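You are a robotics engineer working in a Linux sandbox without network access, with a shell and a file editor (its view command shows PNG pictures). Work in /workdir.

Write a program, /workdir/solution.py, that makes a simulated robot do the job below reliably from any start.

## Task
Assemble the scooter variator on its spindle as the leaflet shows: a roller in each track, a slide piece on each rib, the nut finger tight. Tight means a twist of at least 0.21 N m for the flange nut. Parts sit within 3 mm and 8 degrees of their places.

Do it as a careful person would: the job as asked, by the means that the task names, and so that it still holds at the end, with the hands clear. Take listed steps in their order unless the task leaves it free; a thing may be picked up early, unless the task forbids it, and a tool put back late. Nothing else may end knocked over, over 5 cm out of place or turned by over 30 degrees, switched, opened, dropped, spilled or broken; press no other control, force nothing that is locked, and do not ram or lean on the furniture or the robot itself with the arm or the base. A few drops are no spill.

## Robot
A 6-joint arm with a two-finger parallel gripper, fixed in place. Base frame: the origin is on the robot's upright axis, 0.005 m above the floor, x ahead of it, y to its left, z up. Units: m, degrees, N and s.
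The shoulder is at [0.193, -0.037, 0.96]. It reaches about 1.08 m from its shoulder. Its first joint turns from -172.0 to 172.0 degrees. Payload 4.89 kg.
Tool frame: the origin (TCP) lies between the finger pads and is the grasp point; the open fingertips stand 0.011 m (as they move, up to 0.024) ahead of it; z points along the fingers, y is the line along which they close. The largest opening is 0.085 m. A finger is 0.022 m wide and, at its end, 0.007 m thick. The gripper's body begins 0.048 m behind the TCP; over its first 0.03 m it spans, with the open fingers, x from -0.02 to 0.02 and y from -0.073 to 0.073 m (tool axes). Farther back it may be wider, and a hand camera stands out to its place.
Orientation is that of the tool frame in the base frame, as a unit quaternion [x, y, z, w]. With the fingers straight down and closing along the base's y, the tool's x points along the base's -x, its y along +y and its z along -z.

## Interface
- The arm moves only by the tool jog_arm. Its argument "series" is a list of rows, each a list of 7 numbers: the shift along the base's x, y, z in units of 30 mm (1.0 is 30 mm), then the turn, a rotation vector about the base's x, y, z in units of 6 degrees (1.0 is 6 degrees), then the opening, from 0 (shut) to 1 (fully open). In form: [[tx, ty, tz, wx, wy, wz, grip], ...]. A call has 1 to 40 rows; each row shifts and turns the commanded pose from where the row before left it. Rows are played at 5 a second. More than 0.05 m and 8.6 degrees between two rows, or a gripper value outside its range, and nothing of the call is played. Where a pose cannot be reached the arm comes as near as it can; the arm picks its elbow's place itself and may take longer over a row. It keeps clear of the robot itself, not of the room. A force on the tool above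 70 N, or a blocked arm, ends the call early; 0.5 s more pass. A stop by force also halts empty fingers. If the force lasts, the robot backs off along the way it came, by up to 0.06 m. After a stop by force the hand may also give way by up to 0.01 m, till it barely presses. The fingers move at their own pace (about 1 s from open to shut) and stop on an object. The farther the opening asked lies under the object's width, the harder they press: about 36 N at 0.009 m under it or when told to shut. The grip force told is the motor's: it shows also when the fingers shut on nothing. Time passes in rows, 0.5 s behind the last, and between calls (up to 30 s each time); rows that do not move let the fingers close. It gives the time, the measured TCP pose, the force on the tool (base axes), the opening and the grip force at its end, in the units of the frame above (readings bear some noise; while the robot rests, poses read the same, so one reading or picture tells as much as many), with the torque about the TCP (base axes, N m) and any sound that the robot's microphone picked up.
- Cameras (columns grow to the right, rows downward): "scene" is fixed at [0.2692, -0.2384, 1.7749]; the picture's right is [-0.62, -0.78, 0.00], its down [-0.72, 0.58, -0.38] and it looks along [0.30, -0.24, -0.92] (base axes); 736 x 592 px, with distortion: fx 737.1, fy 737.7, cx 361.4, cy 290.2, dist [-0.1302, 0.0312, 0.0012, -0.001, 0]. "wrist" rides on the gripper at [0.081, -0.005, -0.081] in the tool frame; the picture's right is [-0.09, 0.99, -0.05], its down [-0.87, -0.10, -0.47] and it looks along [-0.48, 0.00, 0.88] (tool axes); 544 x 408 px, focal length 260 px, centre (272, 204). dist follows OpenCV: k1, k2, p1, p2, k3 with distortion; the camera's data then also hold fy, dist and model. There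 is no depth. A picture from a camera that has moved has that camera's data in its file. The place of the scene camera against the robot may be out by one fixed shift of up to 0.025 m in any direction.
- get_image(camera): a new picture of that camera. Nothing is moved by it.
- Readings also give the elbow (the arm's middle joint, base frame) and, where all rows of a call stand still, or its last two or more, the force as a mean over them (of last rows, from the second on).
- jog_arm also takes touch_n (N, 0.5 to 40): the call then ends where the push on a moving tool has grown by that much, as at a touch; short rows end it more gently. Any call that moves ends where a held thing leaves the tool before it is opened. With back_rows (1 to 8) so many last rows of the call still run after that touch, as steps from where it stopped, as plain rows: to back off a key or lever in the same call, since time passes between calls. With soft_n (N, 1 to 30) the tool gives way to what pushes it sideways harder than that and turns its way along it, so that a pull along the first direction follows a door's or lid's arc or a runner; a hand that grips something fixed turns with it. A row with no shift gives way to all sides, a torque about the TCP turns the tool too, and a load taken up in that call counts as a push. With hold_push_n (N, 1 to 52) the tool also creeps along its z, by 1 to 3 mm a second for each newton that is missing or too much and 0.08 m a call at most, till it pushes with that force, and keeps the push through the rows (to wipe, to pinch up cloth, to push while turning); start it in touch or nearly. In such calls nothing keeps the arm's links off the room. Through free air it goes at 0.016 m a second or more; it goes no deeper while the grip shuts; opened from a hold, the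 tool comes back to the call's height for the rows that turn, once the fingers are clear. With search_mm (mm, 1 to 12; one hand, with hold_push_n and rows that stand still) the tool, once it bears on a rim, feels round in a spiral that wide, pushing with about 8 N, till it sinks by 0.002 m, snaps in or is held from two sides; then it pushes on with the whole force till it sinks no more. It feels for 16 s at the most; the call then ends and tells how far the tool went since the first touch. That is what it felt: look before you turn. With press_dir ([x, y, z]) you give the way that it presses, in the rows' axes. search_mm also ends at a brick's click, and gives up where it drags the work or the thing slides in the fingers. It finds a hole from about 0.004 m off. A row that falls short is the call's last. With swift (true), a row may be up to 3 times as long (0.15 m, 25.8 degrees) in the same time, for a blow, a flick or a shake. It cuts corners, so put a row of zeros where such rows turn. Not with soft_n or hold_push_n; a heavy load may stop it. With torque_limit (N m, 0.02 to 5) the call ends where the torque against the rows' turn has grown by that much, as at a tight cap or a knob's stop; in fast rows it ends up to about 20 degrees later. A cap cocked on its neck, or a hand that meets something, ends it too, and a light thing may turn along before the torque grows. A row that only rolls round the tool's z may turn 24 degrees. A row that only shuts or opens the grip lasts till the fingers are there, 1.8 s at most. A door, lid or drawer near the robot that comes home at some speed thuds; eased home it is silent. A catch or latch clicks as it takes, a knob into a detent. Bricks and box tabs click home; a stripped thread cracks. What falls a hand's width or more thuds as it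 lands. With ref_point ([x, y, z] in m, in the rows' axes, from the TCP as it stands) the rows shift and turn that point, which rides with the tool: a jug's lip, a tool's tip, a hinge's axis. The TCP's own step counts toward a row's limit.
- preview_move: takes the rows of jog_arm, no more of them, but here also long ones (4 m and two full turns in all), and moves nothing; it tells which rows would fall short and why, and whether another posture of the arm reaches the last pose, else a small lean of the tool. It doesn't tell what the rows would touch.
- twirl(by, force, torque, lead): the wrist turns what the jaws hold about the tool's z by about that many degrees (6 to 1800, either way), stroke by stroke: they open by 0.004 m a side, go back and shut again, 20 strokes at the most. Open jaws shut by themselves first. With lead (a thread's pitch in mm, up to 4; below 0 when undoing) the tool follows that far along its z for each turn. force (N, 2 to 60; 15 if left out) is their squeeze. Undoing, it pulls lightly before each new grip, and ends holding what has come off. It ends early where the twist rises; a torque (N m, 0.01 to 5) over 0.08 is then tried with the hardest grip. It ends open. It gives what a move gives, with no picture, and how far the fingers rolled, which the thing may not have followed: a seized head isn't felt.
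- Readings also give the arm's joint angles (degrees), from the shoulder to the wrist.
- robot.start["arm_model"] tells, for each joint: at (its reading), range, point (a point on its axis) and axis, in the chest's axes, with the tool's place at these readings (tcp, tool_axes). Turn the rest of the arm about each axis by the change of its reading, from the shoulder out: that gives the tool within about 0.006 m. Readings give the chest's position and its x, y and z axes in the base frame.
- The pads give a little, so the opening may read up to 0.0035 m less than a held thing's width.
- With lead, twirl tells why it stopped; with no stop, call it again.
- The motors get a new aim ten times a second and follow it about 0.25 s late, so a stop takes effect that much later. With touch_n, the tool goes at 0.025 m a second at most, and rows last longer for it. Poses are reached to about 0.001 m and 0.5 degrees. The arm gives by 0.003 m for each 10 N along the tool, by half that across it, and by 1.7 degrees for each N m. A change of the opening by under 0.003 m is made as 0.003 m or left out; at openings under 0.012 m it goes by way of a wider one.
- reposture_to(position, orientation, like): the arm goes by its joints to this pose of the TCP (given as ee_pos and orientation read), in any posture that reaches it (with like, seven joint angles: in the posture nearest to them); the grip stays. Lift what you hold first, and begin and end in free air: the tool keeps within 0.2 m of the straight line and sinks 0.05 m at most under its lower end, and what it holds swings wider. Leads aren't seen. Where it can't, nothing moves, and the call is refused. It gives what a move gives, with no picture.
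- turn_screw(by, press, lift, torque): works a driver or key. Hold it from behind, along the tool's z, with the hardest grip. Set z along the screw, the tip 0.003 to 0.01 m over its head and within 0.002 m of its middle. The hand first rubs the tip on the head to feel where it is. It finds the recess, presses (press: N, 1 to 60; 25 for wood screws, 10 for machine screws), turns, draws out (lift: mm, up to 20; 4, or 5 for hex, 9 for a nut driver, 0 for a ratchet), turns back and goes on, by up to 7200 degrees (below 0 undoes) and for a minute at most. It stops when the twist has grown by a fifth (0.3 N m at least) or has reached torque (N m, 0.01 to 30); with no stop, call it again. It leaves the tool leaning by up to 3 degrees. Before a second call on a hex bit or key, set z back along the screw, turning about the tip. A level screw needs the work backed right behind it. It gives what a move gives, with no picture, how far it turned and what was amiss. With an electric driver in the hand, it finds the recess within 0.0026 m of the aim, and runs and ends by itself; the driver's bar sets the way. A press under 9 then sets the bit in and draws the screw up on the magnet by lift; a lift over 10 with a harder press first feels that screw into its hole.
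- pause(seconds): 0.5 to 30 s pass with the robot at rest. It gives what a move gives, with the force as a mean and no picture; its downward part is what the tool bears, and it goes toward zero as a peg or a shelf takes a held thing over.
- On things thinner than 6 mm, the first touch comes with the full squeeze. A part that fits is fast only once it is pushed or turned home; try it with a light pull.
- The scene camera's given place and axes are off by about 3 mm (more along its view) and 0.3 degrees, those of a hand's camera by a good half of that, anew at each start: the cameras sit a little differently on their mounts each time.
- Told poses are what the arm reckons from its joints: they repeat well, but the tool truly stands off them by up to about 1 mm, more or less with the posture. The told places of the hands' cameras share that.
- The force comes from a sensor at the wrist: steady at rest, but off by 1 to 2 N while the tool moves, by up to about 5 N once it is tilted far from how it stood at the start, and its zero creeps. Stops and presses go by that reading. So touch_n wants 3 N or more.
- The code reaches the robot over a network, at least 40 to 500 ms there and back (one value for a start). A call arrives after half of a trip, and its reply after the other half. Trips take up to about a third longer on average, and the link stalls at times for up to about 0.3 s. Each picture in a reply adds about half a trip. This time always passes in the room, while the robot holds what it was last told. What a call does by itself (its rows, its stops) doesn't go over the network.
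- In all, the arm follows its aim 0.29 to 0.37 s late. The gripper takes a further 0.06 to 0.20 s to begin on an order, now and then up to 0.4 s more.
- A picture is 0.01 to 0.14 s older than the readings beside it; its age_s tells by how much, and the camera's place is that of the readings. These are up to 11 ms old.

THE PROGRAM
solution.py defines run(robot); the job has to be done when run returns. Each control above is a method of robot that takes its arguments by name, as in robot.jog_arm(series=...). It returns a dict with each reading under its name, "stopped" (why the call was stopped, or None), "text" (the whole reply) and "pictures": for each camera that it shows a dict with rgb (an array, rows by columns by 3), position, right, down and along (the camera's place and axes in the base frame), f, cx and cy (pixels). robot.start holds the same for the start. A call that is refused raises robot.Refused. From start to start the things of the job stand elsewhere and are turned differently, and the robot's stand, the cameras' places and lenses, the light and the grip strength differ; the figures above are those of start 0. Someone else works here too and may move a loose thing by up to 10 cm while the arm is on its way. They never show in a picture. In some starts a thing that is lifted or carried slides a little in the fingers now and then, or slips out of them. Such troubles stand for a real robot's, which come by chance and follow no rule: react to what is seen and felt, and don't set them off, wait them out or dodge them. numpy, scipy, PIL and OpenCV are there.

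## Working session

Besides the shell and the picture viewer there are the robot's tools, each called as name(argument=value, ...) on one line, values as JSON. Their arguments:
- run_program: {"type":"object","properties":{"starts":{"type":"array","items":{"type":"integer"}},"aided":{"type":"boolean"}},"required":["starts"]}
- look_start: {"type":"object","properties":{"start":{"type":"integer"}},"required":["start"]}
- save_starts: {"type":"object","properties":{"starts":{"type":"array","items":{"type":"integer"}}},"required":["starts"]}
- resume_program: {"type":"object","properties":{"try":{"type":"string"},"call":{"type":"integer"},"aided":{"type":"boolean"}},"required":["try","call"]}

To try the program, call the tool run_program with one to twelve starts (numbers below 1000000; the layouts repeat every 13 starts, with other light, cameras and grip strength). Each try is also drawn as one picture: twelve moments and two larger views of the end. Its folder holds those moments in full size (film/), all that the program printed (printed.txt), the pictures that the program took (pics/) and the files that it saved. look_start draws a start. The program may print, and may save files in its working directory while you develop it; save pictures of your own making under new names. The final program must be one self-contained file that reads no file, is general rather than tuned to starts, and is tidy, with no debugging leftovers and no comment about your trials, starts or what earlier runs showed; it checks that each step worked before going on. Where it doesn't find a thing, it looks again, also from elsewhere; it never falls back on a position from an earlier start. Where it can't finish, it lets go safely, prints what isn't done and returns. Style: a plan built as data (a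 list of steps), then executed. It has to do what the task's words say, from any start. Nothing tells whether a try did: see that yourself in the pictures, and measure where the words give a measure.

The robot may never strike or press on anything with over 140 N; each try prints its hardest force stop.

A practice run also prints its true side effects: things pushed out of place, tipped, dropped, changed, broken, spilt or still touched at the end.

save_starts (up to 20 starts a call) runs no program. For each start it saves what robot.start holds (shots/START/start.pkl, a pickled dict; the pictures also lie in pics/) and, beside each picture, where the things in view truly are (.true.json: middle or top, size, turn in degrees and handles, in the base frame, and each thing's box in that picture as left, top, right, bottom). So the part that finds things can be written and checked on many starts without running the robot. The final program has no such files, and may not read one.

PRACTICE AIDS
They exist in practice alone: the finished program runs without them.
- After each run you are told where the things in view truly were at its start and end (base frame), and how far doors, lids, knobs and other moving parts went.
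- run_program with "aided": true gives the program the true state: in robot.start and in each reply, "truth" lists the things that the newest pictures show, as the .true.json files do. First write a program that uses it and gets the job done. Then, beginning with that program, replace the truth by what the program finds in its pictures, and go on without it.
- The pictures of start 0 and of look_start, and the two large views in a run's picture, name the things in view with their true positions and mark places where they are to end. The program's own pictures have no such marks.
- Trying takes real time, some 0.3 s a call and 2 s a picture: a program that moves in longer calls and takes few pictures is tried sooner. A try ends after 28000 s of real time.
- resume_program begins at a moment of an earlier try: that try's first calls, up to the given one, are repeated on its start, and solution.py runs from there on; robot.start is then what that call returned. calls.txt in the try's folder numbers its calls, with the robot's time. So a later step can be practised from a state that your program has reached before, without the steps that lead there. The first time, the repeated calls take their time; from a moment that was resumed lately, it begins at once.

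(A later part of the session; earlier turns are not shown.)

```bash
cd /workdir && cat src/h_job.py
```

```text
# ------------------------------------------------------------------ the job

BENCH_HEIGHT = 745.0          # usual height of a workbench; only where the search begins
SURVEY = ((260, -150), (260, 0), (75, 0), (75, -150), (-110, -150), (-110, 0))
SURVEY_SHIFTS = ((0, 0), (0, -90), (70, -30))     # one after the other, when it looks again
ATTEMPTS = 12
NUT_PITCH = 1.25
NUT_TORQUE, PROOF_TORQUE = 0.32, 0.25     # N m; the task asks for 0.21
ACROSS_TRACK = (0, 1.2, -1.2, 0, 2.4, -2.4, 0.6, -0.6, 1.8, -1.8)       # places to try a roller at
# Places to try a slide piece at, outward and sideways from its seat on the rib and in the notch.
ASTRIDE = ((-1.3, 0), (-1.6, 0.35), (-1.6, -0.35), (-2.8, 0), (-2, 0.7), (-2, -0.7), (-4, 0), (-2, 1.1), (-2, -1.1))
INTO_NOTCH = ((0, 0), (-0.8, 0), (0.6, 0), (-0.3, 0.6), (-0.3, -0.6), (-1.6, 0), (0.3, 1.1), (0.3, -1.1), (1.4, 0))


class Job:
    def __init__(self, robot, parts_list):
        self.robot, self.parts_list = robot, parts_list
        self.arm = Arm(robot)
        self.bench = self.hand = self.spindle = None
        self.pinches = Counter()      # how often each grip for a wedged roller has been tried in vain

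    # -- finding the work

    def find_work(self):
        """Finds the spindle, calibrates the hand camera on it and takes stock of the parts."""
        arm = self.arm
        arm.mount = arm.told_mount.shifted(0)
        base, views = self.find_spindle()
        over = base.pose.to_world(UP * 145)
        facing = arm.links.facing(Pose(over, arm.aim.axes))
        all_round = self.overview([arm.links.nearest(Pose(over, downward(facing + roll)))
                                   for roll in (-135, -45, 45, 135)])
        base = calibrate(arm.mount, base, views, all_round)
        views += all_round
        if min(rate(base, [view]) for view in all_round) < 0.8 * max(base.quality, SURE):
            raise Retry("the spindle does not look the same from all sides")
        error = self.touch_spindle(base, facing)
        arm.mount.p = arm.mount.p - UP * error
        base.pose = base.pose.shifted(UP * error)
        self.spindle = fit(base, all_round, twist=(0.3, 0.3, 1), spans=(1.5, 1, 1)).pose
        print("base", base.pose.p, "scale %.4f q %.2f dz %.2f" % (base.scale, base.quality, error), "spindle top", self.spindle.to_world(UP * 96) - base.pose.to_world(UP * 96), "tilt %.2f" % self.spindle.tilt)  #DBG
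        self.bench = Bench(base, views)
        self.hand = Handler(arm, self.bench)
        self.bench.take_stock(views, self.missing())
        _after_survey(self)  #DBG

    def find_spindle(self):
        """The spindle base and an overview of the bench. The arm may hide it, so it swings aside between looks."""
        arm, home, shoulder = self.arm, self.arm.home, self.arm.links.shoulder
        drawn_in = (home.p - shoulder) * [0.9, 0.9, 1] + UP * 50
        aside = [Pose(shoulder + turn(UP * by) @ drawn_in, turn(-UP * by) @ home.axes) for by in (9, -9, 18, -18)]
        shifts = itertools.cycle(SURVEY_SHIFTS)
        for pose in [home] + aside:
            arm.move(arm.links.nearest(Pose([*arm.aim.p[:2], pose.p[2]], arm.aim.axes)), pose, opening=FULL_OPENING)
            scene = View(self.robot.get_image(camera="scene")["pictures"]["scene"])
            seen, _ = sight_base([scene, arm.look()], np.r_[shoulder[:2], BENCH_HEIGHT])
            print("rough q %.2f" % seen.quality); VIEWS.clear()  #DBG
            if seen.quality < FOUND:
                continue
            rough = face_leaflet(seen, scene)
            u, v, height = rough.to_local(pose.p)
            arm.move(arm.links.nearest(Pose(rough.to_world([max(u, 75), v, max(height, 260)]), pose.axes)))
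            views = self.overview(self.survey_poses(rough, next(shifts))[:4])
            base = locate_base(views, rough)
            print("located q %.2f" % base.quality, base.pose.to_local(rough.p))  #DBG
            if base.quality > FOUND:
                return base, views + self.overview(self.survey_poses(base.pose)[4:])
        raise Failed("the spindle was not found")

    def touch_spindle(self, base, yaw):
        """How much higher the spindle's end is to the touch than it looks."""
        arm = self.arm
        top = Pose(base.pose.to_world(UP * (SPINDLE_TOP * base.scale + tip_reach(0))), downward(yaw))
        arm.move(top.shifted(UP * 25), opening=0)
        arm.move(top.shifted(UP * 13), rest=1)
        error = arm.lower(top.p[2] - 15, force=3, pace=1) - 15
        touched = arm.reading["stopped"]
        arm.rise(30)
        if not touched:
            raise Retry("the spindle is not where it was seen")
        return error

    def survey_poses(self, frame, shift=(0, 0)):
        return [self.arm.links.nearest(Pose(frame.to_world([u, v, 215]), downward(frame.yaw + 90)))
                for u, v in np.add(SURVEY, shift)]

    def overview(self, poses):
        views = []
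        for pose in poses:
            self.arm.move(pose, opening=FULL_OPENING)
            views.append(self.arm.look())
        return views

    def missing(self):
        return {kind: count - len(self.bench.mounted(kind)) for kind, count in self.parts_list.items()}

    def lacks(self, kind):
        """Whether a part of this kind is neither fitted nor surely seen."""
        return sum(part.kind is kind and part.quality > FOUND for part in self.bench.loose) < self.missing()[kind]

    def look_again(self, shift):
        poses = self.survey_poses(self.bench.frame, shift)
        self.hand.travel(poses[0])
        views = self.overview(poses)
        self.follow_stack(views, span=60)
        self.bench.take_stock(views, self.missing())

    # -- fetching

    def fetch(self, kind, seats):
        """Gets a part of this kind into the hand, held so that it can go into one of the seats."""
        hand, part = self.hand, self.choose(kind, seats)
        for burden in self.lying_on(part):
            self.move_aside(burden, hand.choose_grip(hand.inspect(burden)))
        for _ in range(6):
            grip = self.grip_wedged(part) if self.is_wedged(hand.inspect(part)) else hand.choose_grip(part, seats)
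            if grip and grip.final:
                return hand.pick(part, grip)
            part = self.move_aside(part, grip)
            self.pinches.clear()
        raise Retry(f"the {kind.name} did not come to lie the right way up")

    def is_wedged(self, part):
        """Whether the part is a roller that has sunk askew into a track."""
        return part.kind is ROLLER and np.linalg.norm(nearest_seat(self.roller_seats(), part.pose).p - part.pose.p) < 4.5

    def grip_wedged(self, roller):
        """The firmest grip on a wedged roller among those tried least. Turns the pulley so that the arm gets at it."""
        hand, obstacles, (pulley,) = self.hand, self.bench.obstacles(), self.bench.mounted(PULLEY)
        costs = [grip.cost + 3 * self.pinches[number] for number, grip in enumerate(wedged_grips(roller, pulley))]
        best = int(np.argmin(costs))
        self.pinches[best] += 1
        place, tool = (pulley.pose.inverse() @ pose for pose in (roller.pose, wedged_grips(roller, pulley)[best].tool))
        for twist in sorted(range(-150, 151, 15), key=abs):
            if all(hand.allows(pulley.turned(turn(UP * (twist + by))).pose @ tool, obstacles) for by in (-6, 0, 6)):
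                if twist:
                    self.turn_by_hub(pulley, twist)
                    roller.pose = pulley.pose @ place
                seen, _ = self.look_into(roller, self.arm.links.facing(self.arm.aim))
                roller.pose = seen.pose if seen.quality > FOUND else roller.pose
                print("  wedged twist %d pinch %d" % (twist, best), np.array(costs), _in_track(roller, pulley))  #DBG
                return wedged_grips(roller, pulley)[best]
        return None

    def clear_base(self):
        """Moves aside the parts that would be hard to take once the variator stands beside them."""
        bench, hand = self.bench, self.hand
        variator = VARIATOR.placed(bench.frame, bench.scale)
        for part in [part for part in bench.loose if variator.distance(part.centre()) < 45]:
            grip = hand.choose_grip(part, expected=[variator])
            if not (grip and grip.final):
                self.move_aside(part, hand.choose_grip(hand.inspect(part)))

    def choose(self, kind, seats):
        """The loose part of this kind to take next: one that has strayed onto the work, or the easiest."""
        parts = sorted((part for part in self.bench.loose if part.kind is kind), key=lambda part: -part.quality)
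        if not parts:
            raise Retry(f"no {kind.name} is in sight")
        strays, awkward = self.strays(kind), []
        for part in [] if strays or len(parts) == 1 else parts:
            grip = self.hand.choose_grip(part, seats)
            if grip and grip.final:
                return part
            awkward += [part] if grip else []
        return (strays + awkward + parts)[0]

    def strays(self, kind):
        return [part for part in self.bench.loose
                if part.kind is kind and part.quality > FOUND and self.bench.uneven(part.centre())]

    def lying_on(self, part):
        return [other for other in self.bench.loose if part.kind.large and not other.kind.large
                and apart(other.centre(), part.centre()) < part.kind.radius * part.scale + 5]

    def move_aside(self, part, grip):
        if grip is None:
            raise Retry(f"the {part.kind.name} lies where the fingers cannot take it")
        self.hand.pick(part, grip)
        return self.hand.set_down(grip.up @ grip.tool.axes)

    # -- seats

    def on_spindle(self, height, yaws=range(0, 360, 15)):
        return [Pose(self.spindle.to_world(UP * height * self.bench.scale), turn(UP * yaw)) for yaw in yaws]

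    def height_of(self, kind):
        """How high the top of a fitted part is on the spindle, at nominal size."""
        part, = self.bench.mounted(kind)
        return self.spindle.to_local(part.pose.p)[2] / part.scale + kind.high

    def bush_seats(self):
        return either_way(self.on_spindle(DISC_TOP), BUSH, self.bench.scale)

    def pulley_seats(self):
        return self.on_spindle(self.height_of(BUSH) - BUSH.high, self.rib_bearing() + np.array([0, 120, 240]))

    def rib_bearing(self):
        """One rib points to the front, as in the leaflet's view from above."""
        return self.bench.frame.yaw - 90

    def roller_seats(self):
        pulley, = self.bench.mounted(PULLEY)
        seats = [pulley.pose @ Pose((heading(yaw) * ROLLER_AT + UP * (TRACK_FLOOR + ROLLER_RADIUS)) * pulley.scale,
                                    turn(UP * yaw) @ LYING) for yaw in range(30, 360, 60)]
        return self.vacant(seats, ROLLER)

    def plate_seats(self):
        pulley, = self.bench.mounted(PULLEY)
        return self.on_spindle(self.height_of(BUSH), pulley.pose.yaw + np.array([0, 120, 240]))

    def slider_seats(self):
        pulley, = self.bench.mounted(PULLEY)
        seats = [pulley.pose @ Pose((heading(yaw) * SLIDER_AT + UP * (RIB_TOP - SLOT_TOP)) * pulley.scale,
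                                    turn(UP * yaw)) for yaw in (0, 120, 240)]
        return self.vacant(seats, SLIDER)

    def washer_seats(self):
        return either_way(self.on_spindle(self.height_of(PLATE) - WASHER.low), WASHER, self.bench.scale)

    def nut_seats(self):
        return self.on_spindle(self.height_of(WASHER))

    def vacant(self, seats, kind):
        return [seat for seat in seats if all(apart(seat.p, part.pose.p) > 12 for part in self.bench.mounted(kind))]

    # -- fitting

    def follow_stack(self, views, screens=(), span=12):
        """Measures anew where the pulley and the plate are: they have play, and may have turned by span."""
        bench = self.bench
        for part in bench.mounted(PLATE) + bench.mounted(PULLEY):
            turns = range(-span, span + 1, 2)
            if part.kind is PULLEY and bench.mounted(PLATE):
                lag = wrap(bench.mounted(PLATE)[0].pose.yaw - part.pose.yaw, 120)
                turns = [lag] if bench.mounted(SLIDER) else lag + np.arange(-8, 9, 2)
            above = [bench.base] + bench.fitted[bench.fitted.index(part) + 1:]
            seen = best_fit([part.turned(turn(UP * by)) for by in turns], views, 1.2,
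                            [*screens, *(solid for other in above for solid in other.solids())],
                            shift=(1, 1, 0.01), twist=(0.01, 0.01, 3 if span else 0.01))
            print("    ", part.kind.name[-6:], self.spindle.to_local(seen.pose.p)[:2], "%.1f" % wrap(seen.pose.yaw - self.rib_bearing(), 120), "q %.2f" % seen.quality)  #DBG
            if seen.quality > GLIMPSED:
                bench.shift_with_riders(part, seen.pose)

    def true_up(self, kind, yaw, slack, play):
        """Turns the pulley or the plate to within slack of yaw, and centres it within play."""
        part, = self.bench.mounted(kind)
        for allowed in (play, play + 0.5):
            twist = wrap(yaw - part.pose.yaw, 120)
            if abs(twist) > slack or np.hypot(*self.spindle.to_local(part.pose.p)[:2]) > allowed:
                self.turn_by_hub(part, twist)

    def turn_by_hub(self, part, twist):
        """Turns the pulley or the plate on the spindle; the fingers centre it as they close."""
        arm, hub = self.arm, part.solids()[-1]
        width, first_yaw = 2 * hub.radius, arm.links.facing(Pose(part.pose.p, downward(0))) - twist / 2
        offset = self.spindle.to_local(part.pose.p) * [1, 1, 0] @ self.spindle.axes.T
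        print("true up", part.kind.name, offset, "%.1f" % twist)  #DBG
        axes = downward(first_yaw + wrap(bearing(offset) + 90 - first_yaw, 180))
        hold = hub.pose.to_world(UP * (hub.height - 4 + tip_reach(width))) - offset
        self.hand.travel(Pose(hold + UP * HOVER, axes), width + 9)
        arm.settle(Pose(hold + UP * 7, axes), (0.6, 0.2))
        if arm.lower(hold[2]) < 1.5:
            arm.grip(0)
            turned = Pose(arm.aim.p, turn(UP * twist) @ axes)
            arm.move(arm.aim.shifted(UP), turned.shifted(UP), turned, pace=1 + abs(twist) / 40)
            self.bench.shift_with_riders(part, part.turned(turn(UP * twist)).pose)
        self.hand.release(width + 9)
        self.follow_stack(self.hand.look_closely(part, lean_and_yaw(arm.aim.axes)[1], (30, 0)))

    def hover(self, seats, height, outward=0):
        """Brings the held part that far over and outside a seat, and sees how both stand; returns the seat."""
        hand = self.hand
        seat = next(iter(hand.aims(hand.held, seats())), None)
        if seat is None:
            raise Retry("no seat can be reached with this grip")
        hand.travel(self.tool_at(seat).shifted(UP * height + heading(seat.yaw) * outward))
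        view = hand.check_hold()
        self.follow_stack([view], hand.held.at(view.tool @ hand.held.pose).solids(),
                          span=12 if hand.held.kind is SLIDER else 0)
< truncated lines 283-306 >
...p - self.tool_at(seat).p) @ seat.axes, (self.arm.reading["stopped"] or "")[:30])  #DBG
        return left

    def slide_on(self, seats):
        """Threads the held part onto the spindle, feeling round wherever it catches on a rim."""
        arm, seat = self.arm, self.over_spindle(seats)
        enough = 10 if self.hand.held.kind in (BUSH, PULLEY) else 3.5
        for _ in range(6):
            if self.bear_down(seat) > enough:
                arm.move(rest=3, hold_push_n=8, search_mm=3)
                print("  search", self.arm.pose.p - self.tool_at(seat).p, self.arm.reading["stopped"])  #DBG
            left = arm.pose.p[2] - self.tool_at(seat).p[2]
            if left <= enough:
                return self.let_go(seat)
            arm.rise(4)
            self.hand.check_hold()
            arm.settle(self.tool_at(seat).shifted(UP * (left + 3)), 0.3)
        arm.rise(self.way_clear() + 25)
        raise Retry("the part did not go down the spindle")

    def lay_in_track(self, seats):
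        """Leads the roller over the rim into a track's upper end, from where it rolls home.

        Farther in, the hub and the ribs leave the fingers no room.
        """
        arm, hand, (pulley,) = self.arm, self.hand, self.bench.mounted(PULLEY)

        def upper_end(seat):
            """Where the roller is when it bears on the ramp, or the fingertips on the pulley's rim."""
            rim = pulley.pose.p + (heading(seat.yaw) * RAMP_AT + UP * RIM_TOP) * pulley.scale
            return Pose(rim - UP * min(hand.held.pose.p[2] - tip_reach(arm.opening), 3), seat.axes)

        place = self.hover(lambda: [upper_end(seat) for seat in seats()], 14, outward=31)
        below_rim = pulley.pose.p[2] + RIM_TOP * pulley.scale - hand.held.at(place).foot()
        over = self.tool_at(place).shifted(UP * (below_rim + 3))
        arm.move(over.shifted(heading(place.yaw) * 22), over, pace=12)
        enough = 1.7
        for aside in ACROSS_TRACK:
            arm.settle(self.tool_at(place).shifted(place.axes[:, 2] * aside + UP * 7), (0.6, 0.25))
            left = self.bear_down(place, 3)
            arm.rise(0.7)
            if left < enough:
                self.let_go(place, 3.4)
                return nearest_seat(seats(), place)
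            enough = min(max(left - 1.6, enough + 0.4), 3.2)       # well under the top of a wall
        arm.rise(self.way_clear())
        raise Retry("the roller did not go into its track")

    def set_on_rib(self, seats):
        """Sets the slide piece astride its rib, and leads it from there into the plate's notch."""
        scale = self.bench.scale
        entry = (SLIDER_HALF[2] + SLOT_TOP) * scale
        seat = self.hover(seats, entry + 12)
        plate, = self.bench.mounted(PLATE)
        outward = heading(seat.yaw + wrap(plate.pose.yaw - seat.yaw, 120))
        notch = seat.to_local(plate.pose.p + outward * SLIDER_AT * scale)
        print("  notch off", notch[:2])  #DBG
        left = self.try_places(seat, ASTRIDE, entry + 1.5, entry - 2)
        self.try_places(seat, notch[:2] + INTO_NOTCH, left, 3)
        return self.let_go(seat)

    def try_places(self, seat, places, left, depth):
        """Lowers the held part at one place after another, until less than depth is left to go."""
        height = left + 1
        for x, y in places:
            if left < depth:
                break
            self.arm.rise(1)
            self.arm.settle(self.tool_at(seat).shifted(seat.axes @ [x, y, height]), (0.3, 0.15))
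            left = self.bear_down(seat, 3)
            if left > depth:
                self.hand.check_hold()
                left = self.arm.pose.p[2] - self.tool_at(seat).p[2]
        if left > depth:
            self.arm.rise(self.way_clear())
            raise Retry("the part did not go into its seat")
        return left

    def screw_on(self, seats):
        """Sets the nut on the thread's end and runs it down."""
        seat = self.over_spindle(seats)
        self.bear_down(seat)
        for _ in range(8):
            stopped = self.arm.twirl(NUT_TORQUE, NUT_PITCH)
            print("  twirl", self.arm.pose.p - self.tool_at(seat).p, stopped, self.arm.reading["fingers rolled"], "roll %.0f" % self.arm.links.roll(self.arm.pose))  #DBG
            if stopped and self.resists(PROOF_TORQUE):
                return self.let_go(seat)
        self.let_go(seat)
        raise Failed("the nut did not get tight")

    def resists(self, torque):
        """Whether the nut between the open fingers withstands that twist."""
        arm, opening = self.arm, self.arm.opening
        arm.grip(0)
        start, before = arm.aim, arm.reading["wrist_torque"][2]  #DBG
        stopped = arm.move(Pose(arm.aim.p, turn(-UP * 9) @ arm.aim.axes), pace=0.25, torque_limit=torque)
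        print("  proof", stopped, before, arm.reading["wrist_torque"], "turned %.1f" % rotvec_of(arm.pose.axes @ start.axes.T)[2], "open %.1f" % arm.opening)  #DBG
        arm.grip(opening)
        return bool(stopped)

    def way_clear(self):
        """How far the hand has to rise for the fingertips to clear the spindle."""
        return max(25, self.spindle.to_world(UP * (SPINDLE_TOP * self.bench.scale + 42))[2] - self.arm.aim.p[2])

    def let_go(self, seat, gap=7):
        self.hand.release(self.arm.opening + gap, self.way_clear())
        return seat

    def look_into(self, part, yaw, lifts=(0,)):
        """Looks toward yaw for a part that should be there, or that much higher; returns it and the views."""
        bench, kind = self.bench, part.kind
        guesses = [part.turned(turn(UP * by)) for by in (range(0, kind.rests[0][1], 6) if kind.centred else ())]
        if kind is ROLLER:
            askew = [part.pose.axes[:, 0] * by for by in (-50, -35, 35, 50)] + [UP * 90]
            guesses += [part.at(part.pose.shifted(UP * 2)).turned(turn(by)) for by in askew]
        views = self.hand.look_closely(part.at(part.pose.shifted(UP * np.mean(lifts))), yaw, (30, 0))
        seen = max((best_fit([guess.at(guess.pose.shifted(UP * lift)) for guess in [part] + guesses],
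                             views, 3, bench.stack(), keep=5, **LOOSE) for lift in lifts),
                   key=lambda guess: guess.quality)
        if kind is WASHER and not darkens_hub(seen, views):
            seen.quality = 0.0
        self.follow_stack(views, seen.solids())
        return seen, views

    def confirm(self, kind, seat):
        """Looks whether such a part sits in the seat, from up to three sides, and if so counts it as fitted."""
        bench, links, part = self.bench, self.arm.links, Part(kind, seat, self.bench.scale)
        facing, outward = links.facing(self.arm.aim), bearing(seat.p - self.spindle.p)
        sides = sorted(facing + np.array([0, 60, -60, 120, -120]),
                       key=lambda yaw: abs(yaw - facing - links.roll(self.arm.aim)))
        if kind is ROLLER:
            sides = [yaw for yaw in sides if abs(wrap(yaw - outward)) < 135]
        for yaw in sides[:3]:
            seen, views = self.look_into(part, yaw)
            off = seen.centre() - part.centre()
            lean = abs(wrap(angle_between(seen.pose.axes[:, 2], seat.axes[:, 2]), 180))
            seated = seen.quality > FOUND and np.hypot(*off[:2]) < 4 and abs(off[2]) < 2.2 and lean < 10
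            print("  confirm", "OK" if seated else "BAD", kind.name[-6:], [v.index for v in views], "q %.2f" % seen.quality, off, "lean %.1f" % lean, "r %.1f z %.1f" % (apart(self.spindle.p, seen.pose.p) / bench.scale, self.spindle.to_local(seen.pose.p)[2] / bench.scale), "t", self.arm.reading["clock"])  #DBG
            _mark("confirm", seen, views)  #DBG
            if seated:
                bench.fitted.append(fit(seen.levelled(), views, bench.stack(), spans=(1.5, 1, 1)))
                bench.loose = [other for other in bench.loose if self.missing()[other.kind]
                               and not (other.kind is kind and taken(other.centre(), [seen]))]
                return True
        return False

    def search_seats(self, kind, seats):
        """Looks for a missing part in its seats and up the spindle, and counts what is there as loose."""
        bench, top = self.bench, self.spindle.p[2] + SPINDLE_TOP * self.bench.scale
        for seat in seats[:1] if kind.centred else seats:
            lifts = np.arange(0, top - seat.p[2] if kind.centred else 1, 3)
            seen, _ = self.look_into(Part(kind, seat, bench.scale), self.arm.links.facing(self.arm.aim), lifts)
            views = _  #DBG
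            print("  search seat again", kind.name[-6:], [v.index for v in views], "q %.2f" % seen.quality, self.spindle.to_local(seen.pose.p), "tilt %.0f" % seen.pose.tilt)  #DBG
            _mark("seat", seen, views)  #DBG
            if seen.quality > FOUND:
                bench.loose = [part for part in bench.loose if not taken(part.centre(), [seen])] + [seen]

    def search_under_disc(self, kind):
        """Looks for a missing part from all round the base, where it cannot be seen from above."""
        bench = self.bench
        views = [view for spot in bench.round_disc(40) for view in self.hand.look_at(
            Part(ROLLER, Pose(spot + UP * ROLLER_HALF), bench.scale), bearing(bench.frame.p - spot), (42,))]
        if views:
            bench.gather_under_disc(kind, views)

    def found_in_seat(self, kind, seats):
        """Whether a part that is missing, or was taken for loose, turns out to sit in one of the seats."""
        bench = self.bench
        if self.lacks(kind):
            self.search_seats(kind, seats)
        pairs = [(part, nearest_seat(seats, part.pose)) for part in bench.loose if part.kind is kind]
        return any(np.linalg.norm(part.at(seat).centre() - part.centre()) < 6 and self.confirm(kind, seat)
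                   for part, seat in pairs)

    def fit_part(self, kind, seats_of, method):
        """Fetches a part, brings it into one of its seats by that method, and checks it there."""
        seats = partial(seats_of, self)
        if self.found_in_seat(kind, seats()):
            return
        if self.lacks(kind) and not kind.large:
            self.search_under_disc(kind)
        if kind in (ROLLER, PLATE) and not self.strays(ROLLER):
            self.true_up(PULLEY, self.rib_bearing(), 3.5, 0.6 if kind is PLATE else 3)
        if kind is SLIDER and not self.bench.mounted(SLIDER):
            self.true_up(PLATE, self.bench.mounted(PULLEY)[0].pose.yaw, 1.4, 1.5)
        self.fetch(kind, seats())
        if not self.confirm(kind, method(self, seats)):
            raise Retry("the part does not sit in its seat")

    def recount(self, kind, seats_of, method):
        """Looks whether all parts of a kind are still in their seats, and makes good what is missing."""
        bench = self.bench
        while self.missing()[kind]:
            self.fit_part(kind, seats_of, method)
        views = self.hand.look_closely(bench.mounted(PULLEY)[0], self.arm.links.facing(self.arm.aim), (25, 0))
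        for part in bench.mounted(kind):
            if best_fit([part], views, 1.5, bench.solids(part)).quality < FOUND:
                print("  recount again", kind.name, "q %.2f" % best_fit([part], views, 1.5, bench.solids(part)).quality)  #DBG
                bench.fitted.remove(part)
                self.confirm(kind, nearest_seat(seats_of(self), part.pose))
        if self.missing()[kind]:
            raise Retry(f"a {kind.name} has left its seat")

    def withdraw(self):
        """Takes the empty hand away from the work."""
        aside = Pose(self.bench.frame.to_world([75, -150, 215]), downward(lean_and_yaw(self.arm.aim.axes)[1]))
        self.hand.travel(self.arm.links.nearest(aside), FULL_OPENING)

    # -- running the plan

    def do(self, step):
        """Does a step. After a mishap it frees the hand or looks over the bench, and tries again."""
        for attempt in range(ATTEMPTS):
            try:
                if self.hand and self.hand.held:
                    self.hand.set_down()
                if self.hand and attempt:
                    self.look_again(SURVEY_SHIFTS[(attempt - 1) % len(SURVEY_SHIFTS)])
                return step.action(self, *step.arguments)
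            except Retry as reason:
                print(f"{step.name}: {reason}; trying again")
        raise Failed(f"{ATTEMPTS} attempts came to nothing")


def darkens_hub(washer, views):
    """Whether that ring is the black washer: the gold hub under it has the same outline."""
    top = washer.centre() + UP * WASHER.high
    ring, plate = ([np.median(view.colours(top + points), 0) + 5 for view in views]
                   for points in (COMPASS * 9.5, COMPASS * 24 - UP * 12))
    return np.mean(np.log(np.divide(ring, plate)) @ [1.3, 0, -1]) < -0.22


def nearest_seat(seats, pose):
    return min(seats, key=lambda seat: np.linalg.norm(seat.p - pose.p) + np.linalg.norm(seat.axes - pose.axes))


def either_way(seats, kind, scale):
    """The seats, and the same with the part turned end for end."""
    return seats + [seat @ Pose(UP * (kind.low + kind.high) * scale, INVERTED) for seat in seats]


@dataclass
class Step:
    name: str
    action: callable
    arguments: tuple = ()


def fitting(name, kind, seats, method, count=1):
    """The steps that fit so many parts of a kind; several are counted over at the end."""
    steps = [Step(name.format(number + 1), Job.fit_part, (kind, seats, method)) for number in range(count)]
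    return steps + [Step(f"count the {kind.name}s", Job.recount, (kind, seats, method))] * (count > 1)


PLAN = [
    Step("find the spindle and the parts", Job.find_work),
    Step("clear the spindle base", Job.clear_base),
    *fitting("drive bush onto the spindle", BUSH, Job.bush_seats, Job.slide_on),
    *fitting("sliding pulley over the bush", PULLEY, Job.pulley_seats, Job.slide_on),
    *fitting("roller {} into a track", ROLLER, Job.roller_seats, Job.lay_in_track, 6),
    *fitting("ramp plate over the ribs", PLATE, Job.plate_seats, Job.slide_on),
    *fitting("slide piece {} onto a rib", SLIDER, Job.slider_seats, Job.set_on_rib, 3),
    *fitting("thrust washer onto the spindle", WASHER, Job.washer_seats, Job.slide_on),
    *fitting("flange nut on and finger tight", NUT, Job.nut_seats, Job.screw_on),
    Step("take the hand clear", Job.withdraw),
]


def run(robot):
    job = Job(robot, Counter(step.arguments[0] for step in PLAN if step.action is Job.fit_part))
    _JOB.append(job)  #DBG
    for number, step in enumerate(PLAN):
        try:
            job.do(step)
        except Exception as reason:       # whatever stops the job, the hand lets go and moves clear
            print(_tb.format_exc())  #DBG
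            print(f"Stopped: {reason}")
            print("Not done: " + "; ".join(left.name for left in PLAN[number:]))
            if job.hand:
                with suppress(Failed, robot.Refused):
                    job.do(PLAN[-1])
            return
    print("The variator is assembled and its nut is tight.")
```

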